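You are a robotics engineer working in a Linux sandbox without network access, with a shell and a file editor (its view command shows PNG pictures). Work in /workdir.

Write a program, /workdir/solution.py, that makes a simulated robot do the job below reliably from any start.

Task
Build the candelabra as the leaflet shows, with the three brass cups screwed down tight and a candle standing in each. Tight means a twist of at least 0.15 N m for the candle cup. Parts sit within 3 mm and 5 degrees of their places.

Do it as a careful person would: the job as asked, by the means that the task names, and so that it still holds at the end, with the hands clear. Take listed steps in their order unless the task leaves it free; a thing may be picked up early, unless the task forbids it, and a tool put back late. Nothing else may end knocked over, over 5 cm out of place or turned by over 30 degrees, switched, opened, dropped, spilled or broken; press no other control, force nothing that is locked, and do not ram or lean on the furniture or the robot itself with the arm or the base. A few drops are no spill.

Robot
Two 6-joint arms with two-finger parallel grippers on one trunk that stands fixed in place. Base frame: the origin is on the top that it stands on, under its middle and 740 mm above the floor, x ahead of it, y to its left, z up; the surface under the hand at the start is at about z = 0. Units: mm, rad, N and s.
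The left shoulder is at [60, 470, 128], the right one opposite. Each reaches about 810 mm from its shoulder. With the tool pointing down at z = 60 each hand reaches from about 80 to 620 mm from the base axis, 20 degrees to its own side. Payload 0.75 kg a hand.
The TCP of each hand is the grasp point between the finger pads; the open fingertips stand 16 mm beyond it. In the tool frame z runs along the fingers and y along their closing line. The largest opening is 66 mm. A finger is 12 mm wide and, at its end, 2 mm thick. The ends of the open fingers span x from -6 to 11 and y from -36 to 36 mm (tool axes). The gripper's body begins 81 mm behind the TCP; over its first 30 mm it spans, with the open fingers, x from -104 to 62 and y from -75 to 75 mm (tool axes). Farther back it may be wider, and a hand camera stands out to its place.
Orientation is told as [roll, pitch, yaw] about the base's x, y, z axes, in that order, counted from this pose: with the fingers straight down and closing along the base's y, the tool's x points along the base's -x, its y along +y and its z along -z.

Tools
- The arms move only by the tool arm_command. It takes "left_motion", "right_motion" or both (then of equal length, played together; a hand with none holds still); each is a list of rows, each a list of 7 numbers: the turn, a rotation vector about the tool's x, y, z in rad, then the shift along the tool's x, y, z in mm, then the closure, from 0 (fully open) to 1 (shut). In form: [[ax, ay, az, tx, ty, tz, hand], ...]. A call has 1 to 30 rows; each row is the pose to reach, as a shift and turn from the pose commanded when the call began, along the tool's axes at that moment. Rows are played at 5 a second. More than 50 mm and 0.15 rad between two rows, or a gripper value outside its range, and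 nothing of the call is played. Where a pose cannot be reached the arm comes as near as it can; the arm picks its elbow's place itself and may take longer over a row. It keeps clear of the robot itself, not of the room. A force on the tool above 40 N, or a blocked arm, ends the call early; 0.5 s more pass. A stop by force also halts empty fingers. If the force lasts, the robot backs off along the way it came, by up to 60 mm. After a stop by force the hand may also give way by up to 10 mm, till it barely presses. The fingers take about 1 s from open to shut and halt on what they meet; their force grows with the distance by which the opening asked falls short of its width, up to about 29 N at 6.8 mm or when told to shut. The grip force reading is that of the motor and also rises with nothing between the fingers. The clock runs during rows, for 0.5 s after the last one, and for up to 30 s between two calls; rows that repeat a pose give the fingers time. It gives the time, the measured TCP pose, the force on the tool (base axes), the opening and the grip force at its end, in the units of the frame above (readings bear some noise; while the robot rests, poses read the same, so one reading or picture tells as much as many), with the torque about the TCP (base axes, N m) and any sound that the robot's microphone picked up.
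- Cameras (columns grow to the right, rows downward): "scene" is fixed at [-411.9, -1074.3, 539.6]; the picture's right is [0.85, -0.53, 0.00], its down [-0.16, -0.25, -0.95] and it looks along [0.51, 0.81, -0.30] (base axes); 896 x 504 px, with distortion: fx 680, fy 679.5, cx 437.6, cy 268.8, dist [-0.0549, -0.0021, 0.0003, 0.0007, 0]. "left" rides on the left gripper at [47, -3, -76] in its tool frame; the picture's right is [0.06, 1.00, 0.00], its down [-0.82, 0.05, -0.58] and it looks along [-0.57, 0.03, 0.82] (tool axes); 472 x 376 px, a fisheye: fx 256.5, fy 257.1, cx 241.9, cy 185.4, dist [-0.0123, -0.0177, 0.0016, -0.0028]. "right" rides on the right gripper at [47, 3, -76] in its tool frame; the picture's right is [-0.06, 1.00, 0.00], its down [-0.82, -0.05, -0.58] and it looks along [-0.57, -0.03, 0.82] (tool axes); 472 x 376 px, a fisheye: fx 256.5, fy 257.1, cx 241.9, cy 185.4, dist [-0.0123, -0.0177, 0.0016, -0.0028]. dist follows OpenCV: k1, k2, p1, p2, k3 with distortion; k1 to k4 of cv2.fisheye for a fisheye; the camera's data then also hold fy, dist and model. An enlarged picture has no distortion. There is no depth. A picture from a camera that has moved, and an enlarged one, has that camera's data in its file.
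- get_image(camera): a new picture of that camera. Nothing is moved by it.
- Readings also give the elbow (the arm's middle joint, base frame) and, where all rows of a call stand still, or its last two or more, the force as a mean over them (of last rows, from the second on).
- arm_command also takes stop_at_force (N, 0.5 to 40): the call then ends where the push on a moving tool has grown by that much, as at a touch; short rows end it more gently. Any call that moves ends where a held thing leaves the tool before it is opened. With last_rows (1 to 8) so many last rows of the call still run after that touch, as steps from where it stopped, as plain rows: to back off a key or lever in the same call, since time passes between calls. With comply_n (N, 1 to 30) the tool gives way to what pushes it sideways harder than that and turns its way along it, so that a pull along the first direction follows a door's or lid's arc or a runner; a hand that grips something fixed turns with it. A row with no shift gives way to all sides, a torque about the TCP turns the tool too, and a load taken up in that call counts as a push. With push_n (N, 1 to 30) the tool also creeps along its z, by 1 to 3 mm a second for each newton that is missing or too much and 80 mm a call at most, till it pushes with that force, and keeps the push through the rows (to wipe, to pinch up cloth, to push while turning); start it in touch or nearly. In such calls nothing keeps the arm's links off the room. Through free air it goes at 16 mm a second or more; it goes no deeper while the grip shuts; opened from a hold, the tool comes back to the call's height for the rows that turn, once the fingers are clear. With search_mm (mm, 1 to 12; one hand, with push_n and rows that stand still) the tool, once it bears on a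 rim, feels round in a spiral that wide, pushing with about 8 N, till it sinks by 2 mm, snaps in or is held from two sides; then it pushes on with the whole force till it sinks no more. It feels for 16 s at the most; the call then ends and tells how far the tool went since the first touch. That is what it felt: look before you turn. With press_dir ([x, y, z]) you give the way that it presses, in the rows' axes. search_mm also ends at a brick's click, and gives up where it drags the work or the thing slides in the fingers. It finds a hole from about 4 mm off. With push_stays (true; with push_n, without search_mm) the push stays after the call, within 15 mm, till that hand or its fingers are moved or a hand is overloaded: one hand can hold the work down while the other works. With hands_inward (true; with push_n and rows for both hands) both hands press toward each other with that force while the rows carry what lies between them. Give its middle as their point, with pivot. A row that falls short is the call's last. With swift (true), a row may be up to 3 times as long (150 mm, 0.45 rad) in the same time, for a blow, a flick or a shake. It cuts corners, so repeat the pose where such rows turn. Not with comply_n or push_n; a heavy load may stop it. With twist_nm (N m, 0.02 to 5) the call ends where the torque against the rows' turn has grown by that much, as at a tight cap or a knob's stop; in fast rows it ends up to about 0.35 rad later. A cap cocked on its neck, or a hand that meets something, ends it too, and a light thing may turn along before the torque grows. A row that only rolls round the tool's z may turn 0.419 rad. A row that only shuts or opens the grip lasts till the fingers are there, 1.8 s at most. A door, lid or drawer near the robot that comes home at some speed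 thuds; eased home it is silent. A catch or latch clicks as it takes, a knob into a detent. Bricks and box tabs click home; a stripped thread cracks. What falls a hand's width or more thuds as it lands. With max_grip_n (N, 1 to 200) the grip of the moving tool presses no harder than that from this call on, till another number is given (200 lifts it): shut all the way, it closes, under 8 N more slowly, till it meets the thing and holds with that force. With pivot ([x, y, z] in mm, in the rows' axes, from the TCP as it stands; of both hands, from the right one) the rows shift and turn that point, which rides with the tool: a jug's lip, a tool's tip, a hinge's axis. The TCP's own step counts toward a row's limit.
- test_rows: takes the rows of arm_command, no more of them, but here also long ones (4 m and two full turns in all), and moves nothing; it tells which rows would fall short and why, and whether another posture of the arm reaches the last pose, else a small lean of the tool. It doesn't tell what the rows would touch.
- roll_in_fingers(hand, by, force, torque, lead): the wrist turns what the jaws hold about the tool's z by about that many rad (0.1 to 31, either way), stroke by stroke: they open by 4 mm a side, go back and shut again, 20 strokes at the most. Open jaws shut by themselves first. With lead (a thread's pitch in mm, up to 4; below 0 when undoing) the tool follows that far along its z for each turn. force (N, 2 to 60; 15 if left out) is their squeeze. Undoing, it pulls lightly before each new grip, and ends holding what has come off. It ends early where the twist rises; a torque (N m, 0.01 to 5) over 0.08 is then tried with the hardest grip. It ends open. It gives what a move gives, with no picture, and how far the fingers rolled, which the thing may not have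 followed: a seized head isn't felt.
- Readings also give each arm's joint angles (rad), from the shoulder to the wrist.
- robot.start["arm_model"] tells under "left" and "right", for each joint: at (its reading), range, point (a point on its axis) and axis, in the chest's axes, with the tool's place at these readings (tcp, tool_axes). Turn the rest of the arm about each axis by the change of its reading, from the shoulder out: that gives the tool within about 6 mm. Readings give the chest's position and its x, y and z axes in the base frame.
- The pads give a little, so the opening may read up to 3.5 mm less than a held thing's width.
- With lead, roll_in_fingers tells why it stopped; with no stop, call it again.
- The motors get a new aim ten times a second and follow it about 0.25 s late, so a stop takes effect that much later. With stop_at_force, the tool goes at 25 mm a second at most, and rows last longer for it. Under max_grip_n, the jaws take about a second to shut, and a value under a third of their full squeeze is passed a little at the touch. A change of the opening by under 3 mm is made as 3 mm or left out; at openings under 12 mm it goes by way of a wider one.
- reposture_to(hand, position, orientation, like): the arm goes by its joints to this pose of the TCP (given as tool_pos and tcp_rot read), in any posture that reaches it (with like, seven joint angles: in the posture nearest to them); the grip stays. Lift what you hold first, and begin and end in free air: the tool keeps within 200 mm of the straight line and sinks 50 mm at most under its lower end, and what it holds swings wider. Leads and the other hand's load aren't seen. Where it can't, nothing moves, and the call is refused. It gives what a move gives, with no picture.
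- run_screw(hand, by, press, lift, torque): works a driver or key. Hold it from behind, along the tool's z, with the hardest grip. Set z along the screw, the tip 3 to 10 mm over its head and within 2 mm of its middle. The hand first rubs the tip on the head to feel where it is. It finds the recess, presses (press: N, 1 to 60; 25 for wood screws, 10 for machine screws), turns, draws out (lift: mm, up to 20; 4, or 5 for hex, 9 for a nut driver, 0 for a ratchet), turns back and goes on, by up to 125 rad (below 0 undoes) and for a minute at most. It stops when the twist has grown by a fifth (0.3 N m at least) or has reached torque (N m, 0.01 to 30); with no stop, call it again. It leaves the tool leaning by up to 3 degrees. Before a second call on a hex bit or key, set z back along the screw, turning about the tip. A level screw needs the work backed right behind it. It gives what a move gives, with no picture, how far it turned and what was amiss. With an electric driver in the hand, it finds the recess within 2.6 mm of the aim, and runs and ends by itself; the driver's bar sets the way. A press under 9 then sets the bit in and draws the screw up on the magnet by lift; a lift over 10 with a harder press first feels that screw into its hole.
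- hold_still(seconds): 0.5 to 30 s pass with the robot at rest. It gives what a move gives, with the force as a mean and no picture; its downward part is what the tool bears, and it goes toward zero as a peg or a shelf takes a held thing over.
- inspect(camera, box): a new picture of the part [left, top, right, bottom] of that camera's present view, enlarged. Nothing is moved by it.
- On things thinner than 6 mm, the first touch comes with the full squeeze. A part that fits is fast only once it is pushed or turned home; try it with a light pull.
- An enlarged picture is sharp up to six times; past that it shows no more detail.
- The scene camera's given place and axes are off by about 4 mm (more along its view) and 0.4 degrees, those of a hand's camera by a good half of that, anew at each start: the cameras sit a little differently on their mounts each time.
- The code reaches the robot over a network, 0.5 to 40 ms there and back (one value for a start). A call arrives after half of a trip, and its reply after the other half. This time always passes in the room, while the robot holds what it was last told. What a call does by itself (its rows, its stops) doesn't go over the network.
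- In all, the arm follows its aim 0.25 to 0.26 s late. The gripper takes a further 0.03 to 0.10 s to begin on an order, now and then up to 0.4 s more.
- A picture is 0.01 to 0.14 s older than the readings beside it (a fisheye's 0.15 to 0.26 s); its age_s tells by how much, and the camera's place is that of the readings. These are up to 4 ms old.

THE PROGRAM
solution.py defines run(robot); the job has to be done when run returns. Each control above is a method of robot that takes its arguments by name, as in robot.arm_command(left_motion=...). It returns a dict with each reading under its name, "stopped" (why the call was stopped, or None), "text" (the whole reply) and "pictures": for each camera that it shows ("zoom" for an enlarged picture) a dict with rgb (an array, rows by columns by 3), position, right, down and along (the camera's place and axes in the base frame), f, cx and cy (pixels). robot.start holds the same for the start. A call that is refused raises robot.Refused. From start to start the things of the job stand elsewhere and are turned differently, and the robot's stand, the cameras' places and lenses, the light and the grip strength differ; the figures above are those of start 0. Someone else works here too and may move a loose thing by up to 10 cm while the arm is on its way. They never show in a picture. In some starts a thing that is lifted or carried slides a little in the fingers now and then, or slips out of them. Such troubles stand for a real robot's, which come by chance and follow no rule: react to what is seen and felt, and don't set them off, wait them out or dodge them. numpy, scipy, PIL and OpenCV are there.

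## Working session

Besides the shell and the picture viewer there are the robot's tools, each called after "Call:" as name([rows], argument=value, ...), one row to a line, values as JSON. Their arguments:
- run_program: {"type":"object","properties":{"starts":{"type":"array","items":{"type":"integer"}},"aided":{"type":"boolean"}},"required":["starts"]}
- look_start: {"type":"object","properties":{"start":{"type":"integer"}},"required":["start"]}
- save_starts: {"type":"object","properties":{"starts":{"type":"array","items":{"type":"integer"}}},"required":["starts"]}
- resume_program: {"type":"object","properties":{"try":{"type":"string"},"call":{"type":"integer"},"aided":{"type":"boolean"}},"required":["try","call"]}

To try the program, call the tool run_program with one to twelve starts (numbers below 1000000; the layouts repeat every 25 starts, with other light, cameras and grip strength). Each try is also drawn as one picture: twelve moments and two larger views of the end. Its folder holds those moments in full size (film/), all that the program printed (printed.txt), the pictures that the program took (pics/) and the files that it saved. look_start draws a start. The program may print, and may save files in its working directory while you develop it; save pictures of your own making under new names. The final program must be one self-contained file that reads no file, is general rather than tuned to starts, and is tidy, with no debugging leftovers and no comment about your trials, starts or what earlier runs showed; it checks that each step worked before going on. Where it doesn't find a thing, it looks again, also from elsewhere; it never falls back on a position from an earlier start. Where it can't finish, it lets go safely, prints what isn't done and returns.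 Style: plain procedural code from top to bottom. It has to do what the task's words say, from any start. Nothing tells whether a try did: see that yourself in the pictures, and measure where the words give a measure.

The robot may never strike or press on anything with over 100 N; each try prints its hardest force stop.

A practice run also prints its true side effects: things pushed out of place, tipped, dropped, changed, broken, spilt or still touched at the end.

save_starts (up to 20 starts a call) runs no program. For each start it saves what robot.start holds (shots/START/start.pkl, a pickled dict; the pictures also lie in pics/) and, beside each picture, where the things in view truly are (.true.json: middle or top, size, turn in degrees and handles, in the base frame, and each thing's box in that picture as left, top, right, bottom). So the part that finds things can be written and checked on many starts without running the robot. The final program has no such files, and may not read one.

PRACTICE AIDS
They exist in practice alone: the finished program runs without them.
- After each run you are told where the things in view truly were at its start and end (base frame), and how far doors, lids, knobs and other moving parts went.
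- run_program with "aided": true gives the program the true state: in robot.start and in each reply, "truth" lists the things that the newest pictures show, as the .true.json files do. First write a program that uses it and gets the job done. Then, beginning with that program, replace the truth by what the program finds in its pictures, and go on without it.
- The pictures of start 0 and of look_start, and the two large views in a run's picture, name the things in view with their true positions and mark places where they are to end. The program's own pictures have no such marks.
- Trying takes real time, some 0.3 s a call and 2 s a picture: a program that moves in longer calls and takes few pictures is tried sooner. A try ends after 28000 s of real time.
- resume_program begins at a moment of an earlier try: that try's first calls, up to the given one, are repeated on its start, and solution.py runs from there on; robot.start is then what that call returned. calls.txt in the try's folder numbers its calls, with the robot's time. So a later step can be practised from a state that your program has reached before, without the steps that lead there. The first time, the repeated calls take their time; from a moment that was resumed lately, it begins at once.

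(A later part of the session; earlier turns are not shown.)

View /tmp/pm.png

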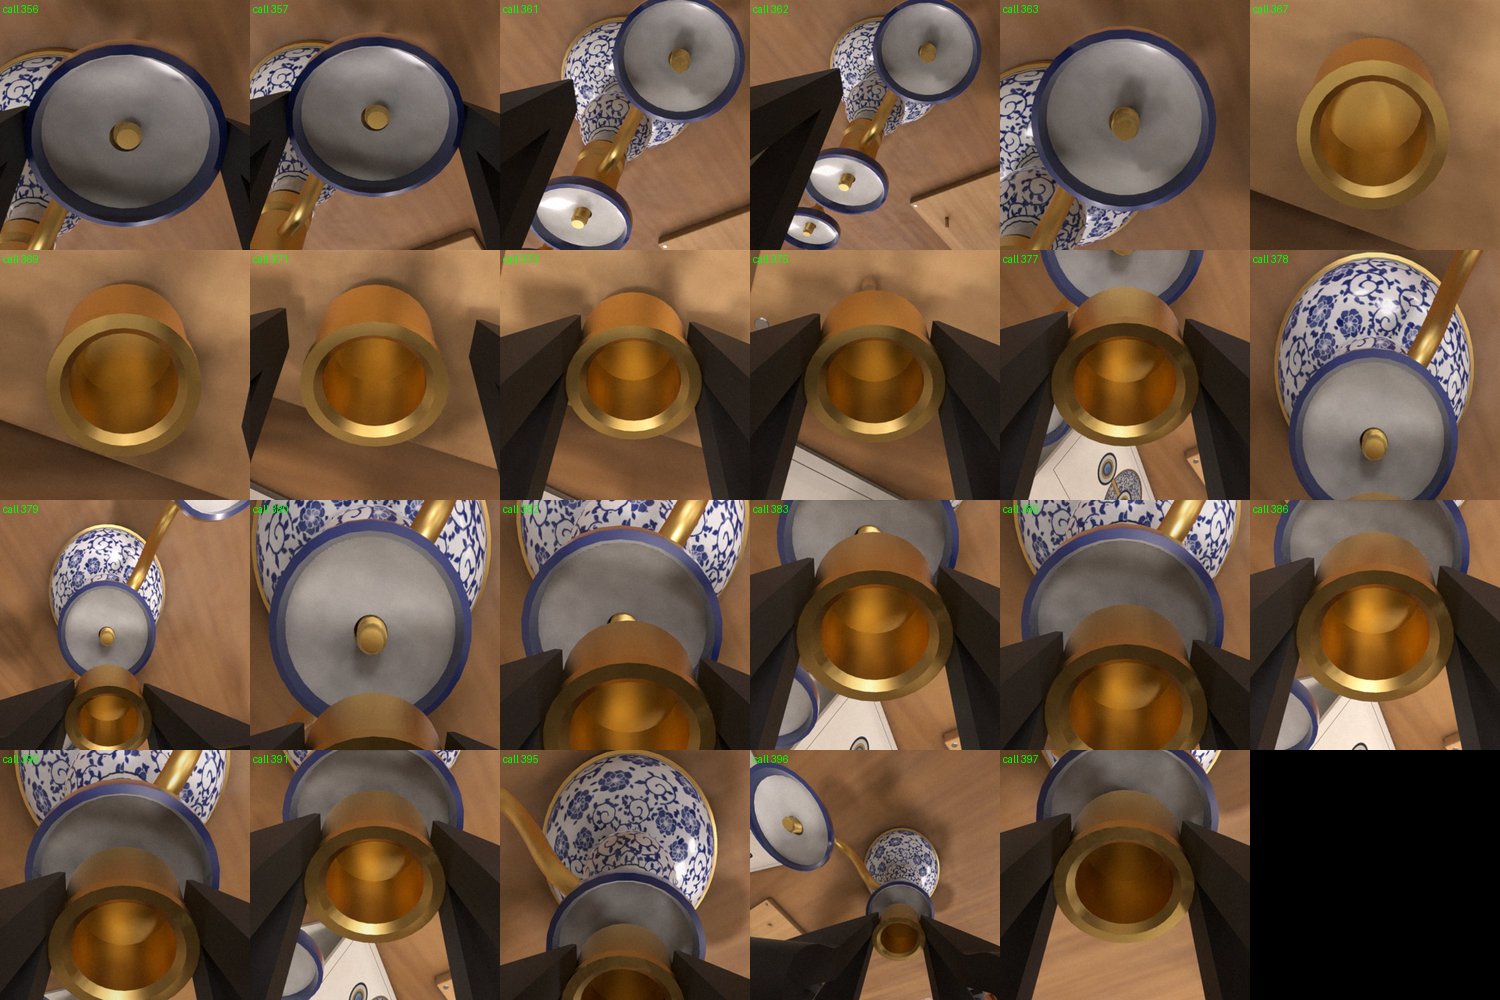

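```bash
cd /workdir; ls dev; wc -l dev/p*.py solution.py; cat dev/p6.py
```

```text
__pycache__
a.png
an1.pkl
an1.py
an2.py
an2_10.pkl
an2_10.png
an2_15.pkl
an2_15.png
an2_22.pkl
an2_22.png
an2_3.pkl
an2_3.png
an3.py
an4.py
an5.py
an6.py
an7.py
b.png
build.sh
dbg.py
drop.py
ed.py
ev.sh
exp1.py
exp2.py
exp3.py
exp4.py
exp5.py
final.sh
final_v1.py
final_v2.py
final_v3.py
final_v4.py
geo.py
lg.sh
lib0.py
m0.png
m12.png
m18.png
m24.png
m6.png
mc.py
mont.py
ortho.py
p1.py
p1_old.py
p2.py
p3.py
p4.py
p5.py
p5_old.py
p6.py
p6_old.py
p7.py
p8.py
plan.py
plot.py
pm.py
probe.py
prof.pkl
prof.py
prof2.py
sum.sh
t1.py
t2.py
tab.py
tab.txt
tpeg.py
twide.py
v1
v2
v3
v4
vis0.py
wides.py
x1.py
x10.py
x2.py
x3.py
x4.py
x5.py
x6.py
x7.py
x8.py
x9.py
   162 dev/p1.py
   150 dev/p1_old.py
   238 dev/p2.py
   292 dev/p3.py
   329 dev/p4.py
   305 dev/p5.py
   126 dev/p5_old.py
   587 dev/p6.py
   382 dev/p6_old.py
    71 dev/p7.py
    28 dev/p8.py
     2 dev/plan.py
    20 dev/plot.py
    15 dev/pm.py
     5 dev/probe.py
    96 dev/prof.py
    52 dev/prof2.py
  1984 solution.py
  4844 total


# ---------------------------------------------------------------- taking and putting down

# For each kind: its width, how high on it the pads bear, how far beyond the TCP on the fingers, and the tool's tilts.
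GRIPS = {'foot': (8, 135, 5, (0, 0.2, 0.4, 0.6)), 'stem': (52, 36, 3, (0.45, 0.6, 0.75)), 'collar': (28, 8.5, 11.5, (0.3, 0.45, 0.6)),
         'arm': (26, 19, 5, (0.3, 0.45, 0.6)), 'pan': (52, 10, 11, (0, -0.2, -0.4)), 'cup': (29, 24, 6, (0,)),
         'candle': (21, 58, 3, (0.6, 0.72, 0.85))}
SPINS = [about_z(angle) for angle in np.arange(0, 2 * np.pi, np.pi / 16)]


def tool_for(hold, place, axes, back=0):
    """The tool pose that has a thing with this hold (its pose in the tool's frame) at a place and axes, or so far short of it."""
    tool = axes @ hold[1].T
    return place - tool @ (hold[0] + UP * back), tool


def hold_of(thing):
    return thing['place'], thing['axes']


def open_gap(thing):
    return min(66, GRIPS[thing['kind']][0] + 16)


def best_placing(hand, thing, hold, targets, lift):
    """Of some target poses for a thing, the one that the hand serves best, also lift mm higher: its cost and the pose."""
    balls, discs = hand_balls(open_gap(thing)), surroundings(hand, [thing])
    square = np.eye(3) if thing['kind'] == 'arm' else about_z(np.arctan2(*hold[1][1, :2]))
    options = []
    for place, axes in targets:
        postures = [joints_for(hand, *tool_for(hold, place + UP * height, axes @ square)) for height in (0, lift)]
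        cost = max(map(strain, postures))
        if thing['kind'] == 'cup' and cost < np.inf and place[2] > 100:
            cost += (postures[0][5] + 2) ** 2
        options.append((cost, (place, axes @ square), postures))
    best = np.inf, None
    for cost, pose, postures in sorted(options, key=lambda option: option[0]):
        if cost >= best[0]:
            break
        room = min(clearance(hand, q, balls, discs) for q in postures)
        if room > 0.5 and cost + 6 / (room + 1) < best[0]:
            best = cost + 6 / (room + 1), pose
    return best


def holds(thing, tilt, height):
    """The ways to hold a thing at a height, with the tool at a tilt to its axis and the fingertips off the ground; each with a cost."""
    axes, headings, depth = pose_of(thing)[1], np.arange(0, 2 * np.pi, np.pi / 12), GRIPS[thing['kind']][2]
    if quarters(thing) == 1:
        headings = np.arctan2(-axes[2, 1], -axes[2, 0]) + np.pi * (tilt < 0) + np.array([0, -0.25, 0.25, -0.5, 0.5])
        height, depth = (28, 13) if thing['kind'] == 'arm' else (height, depth)
    for heading in headings:
        grip = leaning(heading, tilt).T
        up = grip @ axes[2]
        beyond = 6 * abs(up[0]) - (16 - depth) * up[2]
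        raised = max(0, 1.4 + beyond + open_gap(thing) / 2 * abs(up[1]) + underside(thing['kind'], axes) - height * axes[2, 2])
        if beyond - raised > 1:
            yield 0.3 * raised + 6 * abs(up[1]), (UP * depth - grip @ UP * height - up * [raised, 0, raised], grip)


def levelled(discs, ground):
    """Discs in which a top that seems a little higher than the ground under a thing is taken to be that ground."""
    over, discs = discs[:, 2] + discs[:, 8] - ground, discs.copy()
    discs[:, 8] -= over * ((discs[:, 5] > 0.999) & (over > 0) & (over < 6))
    return discs


def grips(hand, thing, tilts, discs):
    """The holds in which the hand can take a thing where it is, with their costs, cheapest first."""
    kind, opened = thing['kind'], hand_balls(open_gap(thing))
    balls, above_tips, found = np.r_[opened, hand_balls(GRIPS[kind][0] + 4)], opened[opened[:, 2] < -5], []
    for shift in (0, 15, 32, 50) if kind == 'candle' and thing['astray'] else (0,):
        for tilt in tilts:
            for cost, hold in holds(thing, tilt, GRIPS[kind][1] + shift):
                postures = [joints_for(hand, *tool_for(hold, *pose_of(thing), back)) for back in (0, 25, 60)]
                cost += max(map(strain, postures)) + 15 * max(0, -tilt) * (quarters(thing) == 0) + shift / 10
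                if cost < np.inf and all(clearance(hand, q, balls, discs) > -1.5 for q in postures):
                    room = min(clearance(hand, q, above_tips, discs) for q in postures)
                    found += [(cost + 15 / room, hold)] if room > 2 else []
    return sorted(found, key=lambda grip: grip[0])


def plan_grip(hand, thing, tilts, targets, lift):
    """The hold with which the hand can both take a thing and bring it to one of the targets, or None."""
    best, placings = (np.inf, None), {}
    for cost, hold in grips(hand, thing, tilts, levelled(surroundings(hand), ground_of(thing))):
        if cost >= best[0]:
            break
        alike = tuple(np.round(np.r_[hold[0], 50 * (hold[1].ravel() if thing['kind'] == 'arm' else hold[1][:, 2])]))
        if alike not in placings:
            placings[alike] = best_placing(hand, thing, hold, targets, lift)[0]
        if cost + placings[alike] < best[0]:
            best = cost + placings[alike], hold
    trace('note', f'grip {thing["kind"]} q{quarters(thing)} cost {best[0]:.1f}', best[1] and np.degrees(np.arccos(-best[1][1][2, 2])))  #DEV
    return best[1]


def home_in(hand, goal, tolerance, tries=6):
    """Brings the tool within a tolerance of a pose (given by a function, as the belief may change); gives up where it is held back."""
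    ahead = [np.inf, np.inf]
    for _ in range(tries):
        (place, axes), (wanted, wanted_axes) = pose_of(hand), goal()
        miss, square = (wanted - place) @ axes, np.linalg.norm(turn_of(axes @ wanted_axes.T)) < 0.03
        trace('note', '   home', miss, np.degrees(turn_of(axes @ wanted_axes.T)))  #DEV
        ahead.append(miss[2])
        level = square and abs(miss[2]) < 0.7 + 1.2 * tolerance
        if level and np.linalg.norm(miss[:2]) < tolerance:
            return True
        if min(ahead[-2:]) > 3 and ahead[-1] > 0.7 * ahead[-3] > 2:
            break
        if level and np.linalg.norm(miss) < 4:
            nudge(hand, place, wanted - place, [0, 1, 2], [3, 4])
        elif not glide(hand, wanted, wanted_axes) and hand['reply']['stopped']:
            break
    return False


def arrive(hand, goal, tolerance):
    """Homes in on a pose, with a second try, and tells whether the tool is at least near it."""
    return any(home_in(hand, goal, tolerance, tries) or np.linalg.norm(goal()[0] - pose_of(hand)[0]) < 3 for tries in (6, 2)
               if tries == 6 or not hand['reply']['stopped'])


def allow_slip(thing, amount):
    """A held thing may slide between the pads and swing about the line that joins them; the arm may also turn on its hub."""
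    loosen(thing, np.array([1, 0.2, 1, 0.005, 0.03, 0.005]) * amount, about=UP * GRIPS[thing['kind']][2])
    loosen(thing, [0, 0, 0, 0, 0, 0.1 * min(amount, 2) * (thing['kind'] == 'arm')], thing['axes'])


def allow_nudges(amount=1.0):
    """The candelabra may have slid a little, and its arm may have swung."""
    for thing in things:
        if thing['fitted']:
            sigmas = {'foot': [1.5, 1.5, 0, 0, 0, 0.01], 'arm': [0.1, 0.1, 0.05, 0.004, 0.004, 0.04]}
            loosen(thing, np.array(sigmas.get(thing['kind'], [0.1, 0.1, 0.05, 0.002, 0.002, 0])) * amount)


def sighted(hand, thing, point=None, reach=0):
    """Sees a thing; where it is not as expected, looks again and allows for more of an unseen move."""
    lean = 0.01 if thing['kind'] == 'candle' or thing['astray'] else 0.003
    for amount in (0, 2, 5, 11)[:3 + (thing['on'] is hand)]:
        doubt_posture(hand, 0.0005 * amount * (thing['on'] is not hand))
        if thing['on'] is hand:
            allow_slip(thing, amount)
        elif thing['fitted']:
            allow_nudges(amount)
        else:
            loosen(thing, np.array([1.5, 1.5, 0.3, lean, lean, 0.03]) * amount)
        if see(hand, thing, point, reach):
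            return True
    return False


def find(hand, thing, point=None, reach=0):
    if not sighted(hand, thing, point, reach):
        raise Stuck('the %s is not where it was expected' % thing['kind'])


def take(hand, thing, tilts, targets, lift):
    """Takes a thing and lifts it clear of its rest; tells whether there was a hold that also serves one of the targets."""
    def goal(back):
        return tool_for(hold, *pose_of(thing), back)

    hold = plan_grip(hand, thing, tilts, targets, lift)
    if hold is None:
        return False
    set_fingers(hand, open_gap(thing))
    go_to(hand, joints_for(hand, *goal(60)))
    find(hand, thing)
    home_in(hand, lambda: goal(28), 2.5, 2)
    find(hand, thing)
    arrived = arrive(hand, lambda: goal(0), 1.2)
    if arrived:
        find(hand, thing)
    if not (arrived and arrive(hand, lambda: goal(0), 0.8 if thing['kind'] == 'cup' else 1.2)):
        tcp, tool = goal(0)
        if quarters(thing) != 1:
            state['fixtures'] += [(None, disc(tcp + tool @ [0, sign * open_gap(thing) / 2, 16], UP, 3, -8, 3)) for sign in (1, -1)]
        raise Stuck('the hand does not get to the %s' % thing['kind'])
    set_fingers(hand, 0)
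    trace('note', 'gap', hand['gap'], hand['reply'][hand['side'] + '_grip_force'])  #DEV
    if abs(hand['gap'] + 1 - GRIPS[thing['kind']][0]) > 4:
        raise Stuck('the %s is not between the pads' % thing['kind'])
    hand_over(thing, hand)
    loosen(thing, [0.7, 1.5, 0.7, 0.012, 0.012, 0.012])
    allow_slip(thing, 1)
    see(hand, thing)
    trace('note', 'hold', thing['place'] - hold[0], np.degrees(turn_of(thing['axes'] @ hold[1].T)))  #DEV
    tcp, tool = pose_of(hand)
    shift_by(hand, UP * 34, 8)
    allow_slip(thing, 1)
    thing['sunk'] = -99
    if not sighted(hand, thing):
        glide(hand, tcp + UP * 4, tool, 4, touching=True, stop_at_force=15)
        let_go(hand, thing, None)
        lose(thing)
        raise Stuck('the %s has slid in the fingers' % thing['kind'])
    trace('note', 'hold', thing['place'] - hold[0], np.degrees(turn_of(thing['axes'] @ hold[1].T)))  #DEV
    return True


def back_off(hand):
    shift_by(hand, -45 * pose_of(hand)[1][:, 2], 15)


def let_go(hand, thing, on):
    hand_over(thing, on)
    set_fingers(hand, open_gap(thing) - 4)
    back_off(hand)


def put_down(hand, thing, targets):
    """Sets the held thing on the table in one of the target poses."""
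    def goal(height):
        return tool_for(hold_of(thing), pose[0] + UP * height, pose[1])

    while True:
        pose = best_placing(hand, thing, hold_of(thing), targets, 25)[1]
        if pose is None:
            raise Stuck('there is no room to put the %s down' % thing['kind'])
        if travel(hand, [joints_for(hand, *goal(25))]):
            break
        targets = [target for target in targets if np.linalg.norm(target[0] - pose[0]) > 35]
    allow_slip(thing, 1)
    sighted(hand, thing)
    home_in(hand, lambda: goal(6), 3, 3)
    glide(hand, *goal(-5), 4, touching=True)
    let_go(hand, thing, None)
    settle(thing, None, [*thing['place'][:2], pose[0][2]], pose[1], [4, 4, 0.2, 0.002, 0.002, 0.01])


def fitting_tilts(thing):
    """The tool's tilts to a thing's axis in which it can go straight from where it is to its seat."""
    return (GRIPS[thing['kind']][3], () if thing['kind'] in ('pan', 'cup') else (0.7, 0.85, 1.0), ())[quarters(thing)]


def righting_tilts(thing):
    """The tilts in which a thing can be given a quarter turn toward upright."""
    return quarters(thing) * QUARTER - np.array([0.6, 0.7, 0.8])


def free_spots(hand, thing, angle):
    """Poses on free table, for a thing tipped by an angle, from which the hand can well take it for its next step."""
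    kind, lying = thing['kind'], 1 < angle < 2
    balls, discs, spots, rated = balls_of(PARTS[kind]), surroundings(hand, [thing]), [], []
    for spot in (np.array([x, y, 0]) for x in range(110, 421, 30) for y in range(-200, 251, 30)):
        outward = (spot - SHOULDERS[hand['side']])[:2]
        for aside in () if np.linalg.norm(outward) > 540 else (-2.2, -1.7, -1.2, 1.2, 1.7, 2.2) if lying else (0,):
            axes = tipped(kind, np.arctan2(*outward[::-1]) + aside, angle)
            place = spot - axes @ middle_of(thing) * [1, 1, 0] - UP * underside(kind, axes)
            spots.append((gaps(np.c_[balls[:, :3] @ axes.T + place, balls[:, 3]], discs[1:]).min(), place, axes))
    spots = [spot for spot in spots if spot[0] > 10]
    for room, place, axes in spots[::len(spots) // 120 + 1]:
        there = dict(thing, on=None, place=place, axes=axes, astray=False)
        ways = grips(hand, there, fitting_tilts(there) or righting_tilts(there), np.r_[discs, discs_of(None, [there])])
        rated += [(ways[0][0] + 60 / room, place, axes)] if ways else []
    rated.sort(key=lambda spot: spot[0])
    return [(place, axes @ spin) for _, place, axes in rated[:25 if lying else 10] for spin in SPINS[::16 if lying else 2]]


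def stand_by(hand):
    """Has a hand set down what it holds, and takes it out of the way."""
    for thing in carried(hand):
        set_aside(hand, thing)
    park(hand)


def change_to(hand):
    if state['working'] is not hand:
        stand_by(other_hand(hand))
        state['working'] = hand


def set_aside(hand, thing):
    """Puts a held thing on free table in any way that its hold allows."""
    angles = {'foot': (0,), 'arm': (QUARTER, QUARTER - 0.4), 'candle': (QUARTER, QUARTER - 0.4)}.get(thing['kind'], (0, QUARTER, 0.5))
    for angle in angles:
        targets = free_spots(hand, thing, angle)
        if best_placing(hand, thing, hold_of(thing), targets, 25)[1] is not None:
            break
    put_down(hand, thing, targets)
    lose(thing)


def set_right(hand, thing):
    """Gives a thing that can't be taken as it lies a quarter turn toward upright, or else a better place."""
    count = quarters(thing)
    ways = [(righting_tilts(thing), (count - 1) * (QUARTER - 0.15))] if count and thing['kind'] != 'arm' else []
    ways.append((count * QUARTER + np.array([0, 0.35, -0.35, 0.7, -0.7]), count * QUARTER))
    ways = [(np.r_[tilts, -tilts] if count == 1 else tilts, free_spots(hand, thing, angle)) for tilts, angle in ways]
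    for helper in (hand, other_hand(hand)):
        change_to(helper)
        for tilts, targets in ways:
            if take(helper, thing, tilts, targets, 25):
                put_down(helper, thing, targets)
                lose(thing)
                change_to(hand)
                return find_again(hand, thing)
    raise Stuck('there is no room to grip the %s' % thing['kind'])


def fetch(hand, thing, targets, lift):
    """Takes a thing in a hold that serves one of the targets, setting it right first where need be."""
    for _ in range(5):
        if take(hand, thing, fitting_tilts(thing), targets, lift):
            return
        set_right(hand, thing)
    raise Stuck('the %s does not come to lie right' % thing['kind'])


# ---------------------------------------------------------------- fitting

def find_candelabra(hand):
    """Looks where the candelabra stands now and how its arm is turned; where that isn't clear, also from other sides."""
    foot, arms = state['foot'], [thing for thing in things if thing['fitted'] and thing['kind'] == 'arm']
    for aside, swing in ((0, 0.08), (0.5, 0.25), (-0.5, 0.5)):
        loosen(foot, [12, 12, 0, 0, 0, 0.03])
        if not (known(foot) and go_and_view(hand, point_of(foot, UP * 70), 280, 250, (aside, 0.3, 0)) and see(hand, foot)):
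            find_again(hand, foot)
        for arm in arms:
            loosen(arm, np.array([3, 3, 4, 0.04, 0.04, 1]) * swing)
        if all(sighted(hand, arm) for arm in arms):
            return
    raise Stuck('the arm of the candelabra is not where it was')


def look_at_frame(hand):
    """Takes a look at the parts that carry the others."""
    for thing in things:
        if thing['fitted'] and thing['kind'] in ('foot', 'arm'):
            see(hand, thing)


def lower_onto(hand, thing, host, seat, tip, spins):
    """Brings the held thing over a seat of the host and lowers it past the tip that stands this high above the seat."""
    def point(height):
        return point_of(host, seat + UP * height)

    pose = best_placing(hand, thing, hold_of(thing), [(point(0), axes) for axes in spins], tip + 30)[1]
    if pose is None:
        raise Stuck('there is no room to place the %s' % thing['kind'])

    def goal(height):
        return tool_for(hold_of(thing), point(height), pose[1])

    def miss():
        """How high the thing is over the tip, and how far beside it the shoulder alone would lower it."""
        place = pose_of(thing)[0]
        way = slopes_at(hand, place)[:, 1]
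        height = (place - point(tip))[2]
        trace('note', '  offset', place - point(tip), np.degrees(relative(thing, host)[1][:2, 2]), hand['reply'][hand['side'] + '_ft_force'])  #DEV
        return height, place - way * height / way[2] - point(tip)

    def look():
        see(hand, host, seat + UP * (tip - 5), 25)
        find(hand, thing)

    def centre(tolerance):
        for _ in range(6):
            aside = miss()[1] + drift
            if np.linalg.norm(aside) < tolerance:
                break
            nudge(hand, pose_of(thing)[0], -aside, [0, 1], [3, 4])

    def sink(height, touching=False):
        nudge(hand, pose_of(thing)[0], UP * (height - miss()[0]), [2], [1], touching=touching)

    tcp, tool = goal(tip + 30)
    go_to(hand, joints_for(hand, tcp - tool[:, 0] * {'pan': 42, 'cup': 15}.get(thing['kind'], 0), tool))
    allow_slip(thing, 0.6)
    find(hand, thing)
    look_at_frame(hand)
    find(hand, host, seat + UP * (tip - 5), 25)
    drift = np.zeros(3)
    for _ in range(5):
        for _ in range(4):
            q = joints_for(hand, *goal(tip))
            if q is None:
                raise Stuck('the place of the %s is out of reach' % thing['kind'])
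            q[1] += 13 / slopes_at(hand, point(tip))[2, 1]
            follow(hand, [q], 12)
            height, aside = miss()
            if np.linalg.norm(aside) < 3 and abs(height - 13) < 4:
                break
        look()
        centre(1.2)
        for _ in range(4):
            if miss()[0] < 6:
                break
            sink(4)
        look()
        centre(0.5)
        sink(-4 if thing['kind'] == 'cup' else -8, True)
        allow_slip(thing, 1)
        allow_nudges(0.5)
        look()
        height, aside = miss()
        if height < (-0.6 if thing['kind'] == 'cup' else -2.5):
            break
        drift += 0.7 * unit(aside)
        trace('note', 'RETRY')  #DEV
    else:
        raise Stuck('the %s does not go on' % thing['kind'])
    if thing['kind'] != 'cup':
        if tip > 15:
            for height in np.linspace(tip - 8, 4, 2 + int(tip / 40))[1:]:
                glide(hand, *goal(height), 8)
                miss()  #DEV
        sink(-tip - 2, True)
        miss()  #DEV


def check_seat(hand, thing, host, seat):
    """Looks how far a part that was let go is off its seat; it is fitted if it stands there upright, a cup once its thread has caught."""
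    play = 0.05 if thing['kind'] == 'candle' else 0.008
    axes = pose_of(host)[1].T @ pose_of(thing)[1]
    allow_nudges()
    settle(thing, host, seat, about_z(np.arctan2(axes[1, 0], axes[0, 0])), [0.4, 0.4, 2, play, play, 0.1])
    forget(thing)
    things.append(thing)
    thing['fitted'] = True
    look_at_frame(hand)
    off = np.linalg.norm(thing['place'] - seat) if sighted(hand, thing) else np.inf
    thing['fitted'] = bool(off < (5.8 if thing['kind'] == 'cup' else 2.8) and np.linalg.norm(thing['axes'][:2, 2]) < 0.05)
    trace('note', 'placed', thing['kind'], thing['place'] - seat, np.degrees(thing['axes'][:2, 2]), thing['fitted'])  #DEV
    return off


PITCH = 1.25
FIRM, LEAST = 0.27, 0.2


def twist(hand, count):
    """The wrist's torque about the tool's z as a mean of some readings; about 0.04 N m of it is the joint's own friction."""
    felt = []
    while len(felt) < count:
        if felt:
            send(hand, [hand['aim']])
        felt.append(-np.array(hand['reply'][hand['side'] + '_torque']) @ read_pose(hand['reply'], hand['side'])[1][:, 2])
    return np.mean(felt)


def roll(hand, angle, **options):
    """Turns the wrist and sinks as the thread does."""
    place, axes = hand['aim']
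    angles = np.linspace(0, angle, 2 + int(angle / 0.125))[1:]
    return send(hand, [(place + axes[:, 2] * PITCH * a / (2 * np.pi), axes @ about_z(a)) for a in angles], **options)


def run_down(hand, far_to_go):
    """Turns a held cup as far as the wrist goes, and tells whether it came to bear before that."""
    for _ in range(50):
        if hand['joints'][5] > 2.4:
            return False
        if not (roll(hand, min(2.4, 2.55 - hand['joints'][5]), twist_nm=0.12) if far_to_go else roll(hand, 0.12)):
            break
        if twist(hand, 1) > 0.09 and twist(hand, 3) > 0.105:
            break
    return True


def tighten(hand):
    """Turns a held cup in small steps until it is tight or the pads slip, and gives the torque that it bore."""
    start, gap, best = pose_of(hand)[0], hand['gap'], 0.0
    for _ in range(12):
        roll(hand, 0.035)
        best = max(best, twist(hand, 3 if twist(hand, 1) > 0.17 else 1))
        if best > FIRM or np.linalg.norm(pose_of(hand)[0] - start) > 3 or hand['gap'] < max(23, gap - 1.2):
            break
    trace('note', f'felt {best:.3f} in {_ + 1} steps, drift {np.linalg.norm(pose_of(hand)[0] - start):.1f}, gap {gap} {hand["gap"]}')  #DEV
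    return best


def askew(cup):
    """Whether a held cup's axis is too far off the wrist's for screwing."""
    return np.linalg.norm(cup['axes'][:2, 2]) > 0.08 or np.linalg.norm(cup['place'][:2]) > 3


def screw_down(hand, cup, host, seat):
    """Screws on a cup stroke by stroke, pressing lightly so that the thread does not lift the candelabra; the twist may turn it."""
    def goal(back=0):
        tool = pose_of(hand)[1]
        return point_of(cup, UP * (sum(GRIPS['cup'][1:3]) + back)), turn(np.cross(tool[:, 2], -pose_of(host)[1][:, 2])) @ tool

    if not carried(hand):
        above = joints_for(hand, goal(35)[0], DOWN)
        go_to(hand, None if above is None else np.r_[above[:5], -2.5])
        find(hand, cup)
    height, torques = (relative(cup, host)[0] - seat)[2], [0.0]
    for _ in range(12):
        if not carried(hand):
            if not arrive(hand, goal, 0.8):
                raise Stuck('the hand does not get to the cup')
            set_fingers(hand, 0)
            nudge(hand, pose_of(hand)[0], -2.5 * UP, [2], [1], touching=True)
            trace('rolled', hand)  #DEV
        torques.append(tighten(hand) if torques[-1] > 0.16 or run_down(hand, height > 2.3) else 0.0)
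        if torques[-1] and host['kind'] == 'foot':
            loosen(host, [0, 0, 0, 0, 0, 0.2])
        follow(hand, [hand['joints']], 8, touching=True)
        if carried(hand):
            allow_slip(cup, 1)
            allow_nudges()
            look_at_frame(hand)
            if sighted(hand, cup) and (relative(cup, host)[0] - seat)[2] > 5.3:
                raise Stuck('the thread of the cup does not catch')
            trace('note', 'caught', relative(cup, host)[0] - seat)  #DEV
            hand_over(cup, host)
        set_fingers(hand, 42)
        tight = max(torques) >= max(LEAST, FIRM - 0.017 * sum(torque > 0.16 for torque in torques))
        if not tight:
            q = joints_for(hand, *goal(), hand['joints'])
            follow(hand, [np.r_[(hand['joints'] if q is None else q)[:5], -2.5]], 45)
        height = check_seat(hand, cup, host, seat)
        if tight and height < 1.8:
            back_off(hand)
            return
        if tight or not cup['fitted']:
            raise Stuck('the cup does not run down its thread')
    raise Stuck('the cup does not get tight')


def over_seat(thing, host, seat, tip):
    offset = pose_of(thing)[0] - point_of(host, seat)
    return np.linalg.norm(offset[:2]) < 20 and -10 < offset[2] < tip + 50


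def lift_off(hand, thing, host, seat, tip):
    if over_seat(thing, host, seat, tip):
        shift_by(hand, UP * max(5, (point_of(host, seat + UP * (tip + 25)) - pose_of(thing)[0])[2]), 8)


def take_stock(hand, thing, host, seat, tip):
    """Frees the hand, and looks what has become of the candelabra and of the part that is to go on it."""
    at_seat = over_seat(thing, host, seat, tip)
    if carried(hand):
        lift_off(hand, thing, host, seat, tip)
        return find_candelabra(hand)
    set_fingers(hand, open_gap(thing))
    back_off(hand)
    find_candelabra(hand)
    if at_seat:
        for aside in (0.3, -0.5, 0.9):
            in_sight = go_and_view(hand, point_of(host, seat + middle_of(thing)), 230, 150, (aside, 0.5, 0))
            if in_sight and check_seat(hand, thing, host, seat) < np.inf:
                return
        thing['fitted'] = False
        lose(thing)
    find_again(hand, thing)


def fit_part(hand, thing, host, seat, tip, spins=SPINS):
    """Fits a part on its seat, over the tip that stands this high above it; after a mishap, takes stock and goes on."""
    for attempt in range(7):
        try:
            fresh = state['working'] is not hand
            change_to(hand)
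            if attempt or thing['fitted']:
                take_stock(hand, thing, host, seat, tip)
            elif fresh:
                find_candelabra(hand)
            if not thing['fitted']:
                targets = [(point_of(host, seat), axes) for axes in spins]
                if carried(hand) and (not sighted(hand, thing) or thing['kind'] == 'cup' and askew(thing)
                                      or best_placing(hand, thing, hold_of(thing), targets, tip + 30)[1] is None):
                    set_aside(hand, thing)
                    find_again(hand, thing)
                if not carried(hand):
                    fetch(hand, thing, targets, tip + 30)
                    lift_off(hand, thing, host, seat, tip)
                lower_onto(hand, thing, host, seat, tip, spins)
            if thing['kind'] == 'cup':
                if carried(hand) and askew(thing):
                    raise Stuck('the cup has slid in the fingers')
                screw_down(hand, thing, host, seat)
            elif carried(hand):
                let_go(hand, thing, host)
                check_seat(hand, thing, host, seat)
            if thing['fitted']:
                return
            raise Stuck('the %s does not sit right' % thing['kind'])
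        except (Stuck, state['robot'].Refused) as trouble:
            print('Setback:', trouble)
            trace('note', 'TROUBLE', trouble)  #DEV
    thing['fitted'] = False
    raise Stuck('the %s could not be fitted' % thing['kind'])
```

```bash
cd /workdir; cat runs/051_start144/printed.txt; sed -n 360,440p runs/051_start144/calls.txt | cut -c1-220; cat dev/probe.py; cat dev/final.sh; cat dev/build.sh
```

```text
Setback: the pan is not where it was expected
Setback: the hand does not get to the pan
Setback: the thread of the cup does not catch
Setback: the way was blocked
Setback: the way was blocked
Setback: the way was blocked
Setback: the way was blocked
Setback: the way was blocked
Setback: the way was blocked
Stopped: the cup could not be fitted
Setback: the way was blocked
Setback: the way was blocked
Setback: the way was blocked
Not done, as these parts are not fitted: cup, cup, cup, candle, candle, candle
360 453.3 s arm_command
361 453.8 s inspect
362 454.0 s inspect
363 454.2 s inspect
364 455.9 s arm_command
365 460.6 s arm_command
366 462.7 s arm_command
367 463.2 s inspect
368 464.9 s arm_command
369 465.4 s inspect
370 467.2 s arm_command
371 467.7 s inspect
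372 469.5 s arm_command
373 469.9 s inspect
374 472.2 s arm_command
375 472.6 s inspect
376 476.9 s arm_command
377 477.4 s inspect
378 477.6 s inspect
379 477.8 s inspect
380 477.9 s inspect
381 479.4 s arm_command
382 479.8 s inspect
383 480.0 s inspect
384 481.9 s arm_command
385 482.4 s inspect
386 482.5 s inspect
387 483.7 s arm_command
388 484.4 s arm_command
389 485.8 s arm_command
390 486.2 s inspect
391 486.4 s inspect
392 492.3 s arm_command
393 496.4 s arm_command
394 497.3 s arm_command
395 497.8 s inspect
396 497.9 s inspect
397 498.1 s inspect
398 499.9 s arm_command
399 502.1 s arm_command
400 503.9 s arm_command
401 505.9 s arm_command
402 507.5 s arm_command
403 509.2 s arm_command
404 510.7 s arm_command
405 512.5 s arm_command
406 514.0 s arm_command
407 515.6 s arm_command
408 517.1 s arm_command
409 518.7 s arm_command
410 524.0 s arm_command
411 529.5 s arm_command
412 535.3 s arm_command
413 536.2 s arm_command


def run(robot):
    r = robot.hold_still(seconds=0.5)
    print('t', r['t'], 'F', r['left_ft_force'], 'T', r['left_torque'], 'gap', r['left_finger_gap'], 'q', r['left_joint angles'])
#!/bin/bash
# final build
cd /workdir; cat dev/p[1-8].py | grep -v '#DEV' > solution.py; python3 -m py_compile solution.py; grep -n 'trace(' solution.py; wc solution.py
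#!/bin/bash
# build.sh X... : development build with dev/X.py as the job
cd /workdir; cat dev/p[1-7].py dev/dbg.py $(for x in "$@"; do echo dev/$x.py; done) > solution.py; python3 -m py_compile solution.py
```

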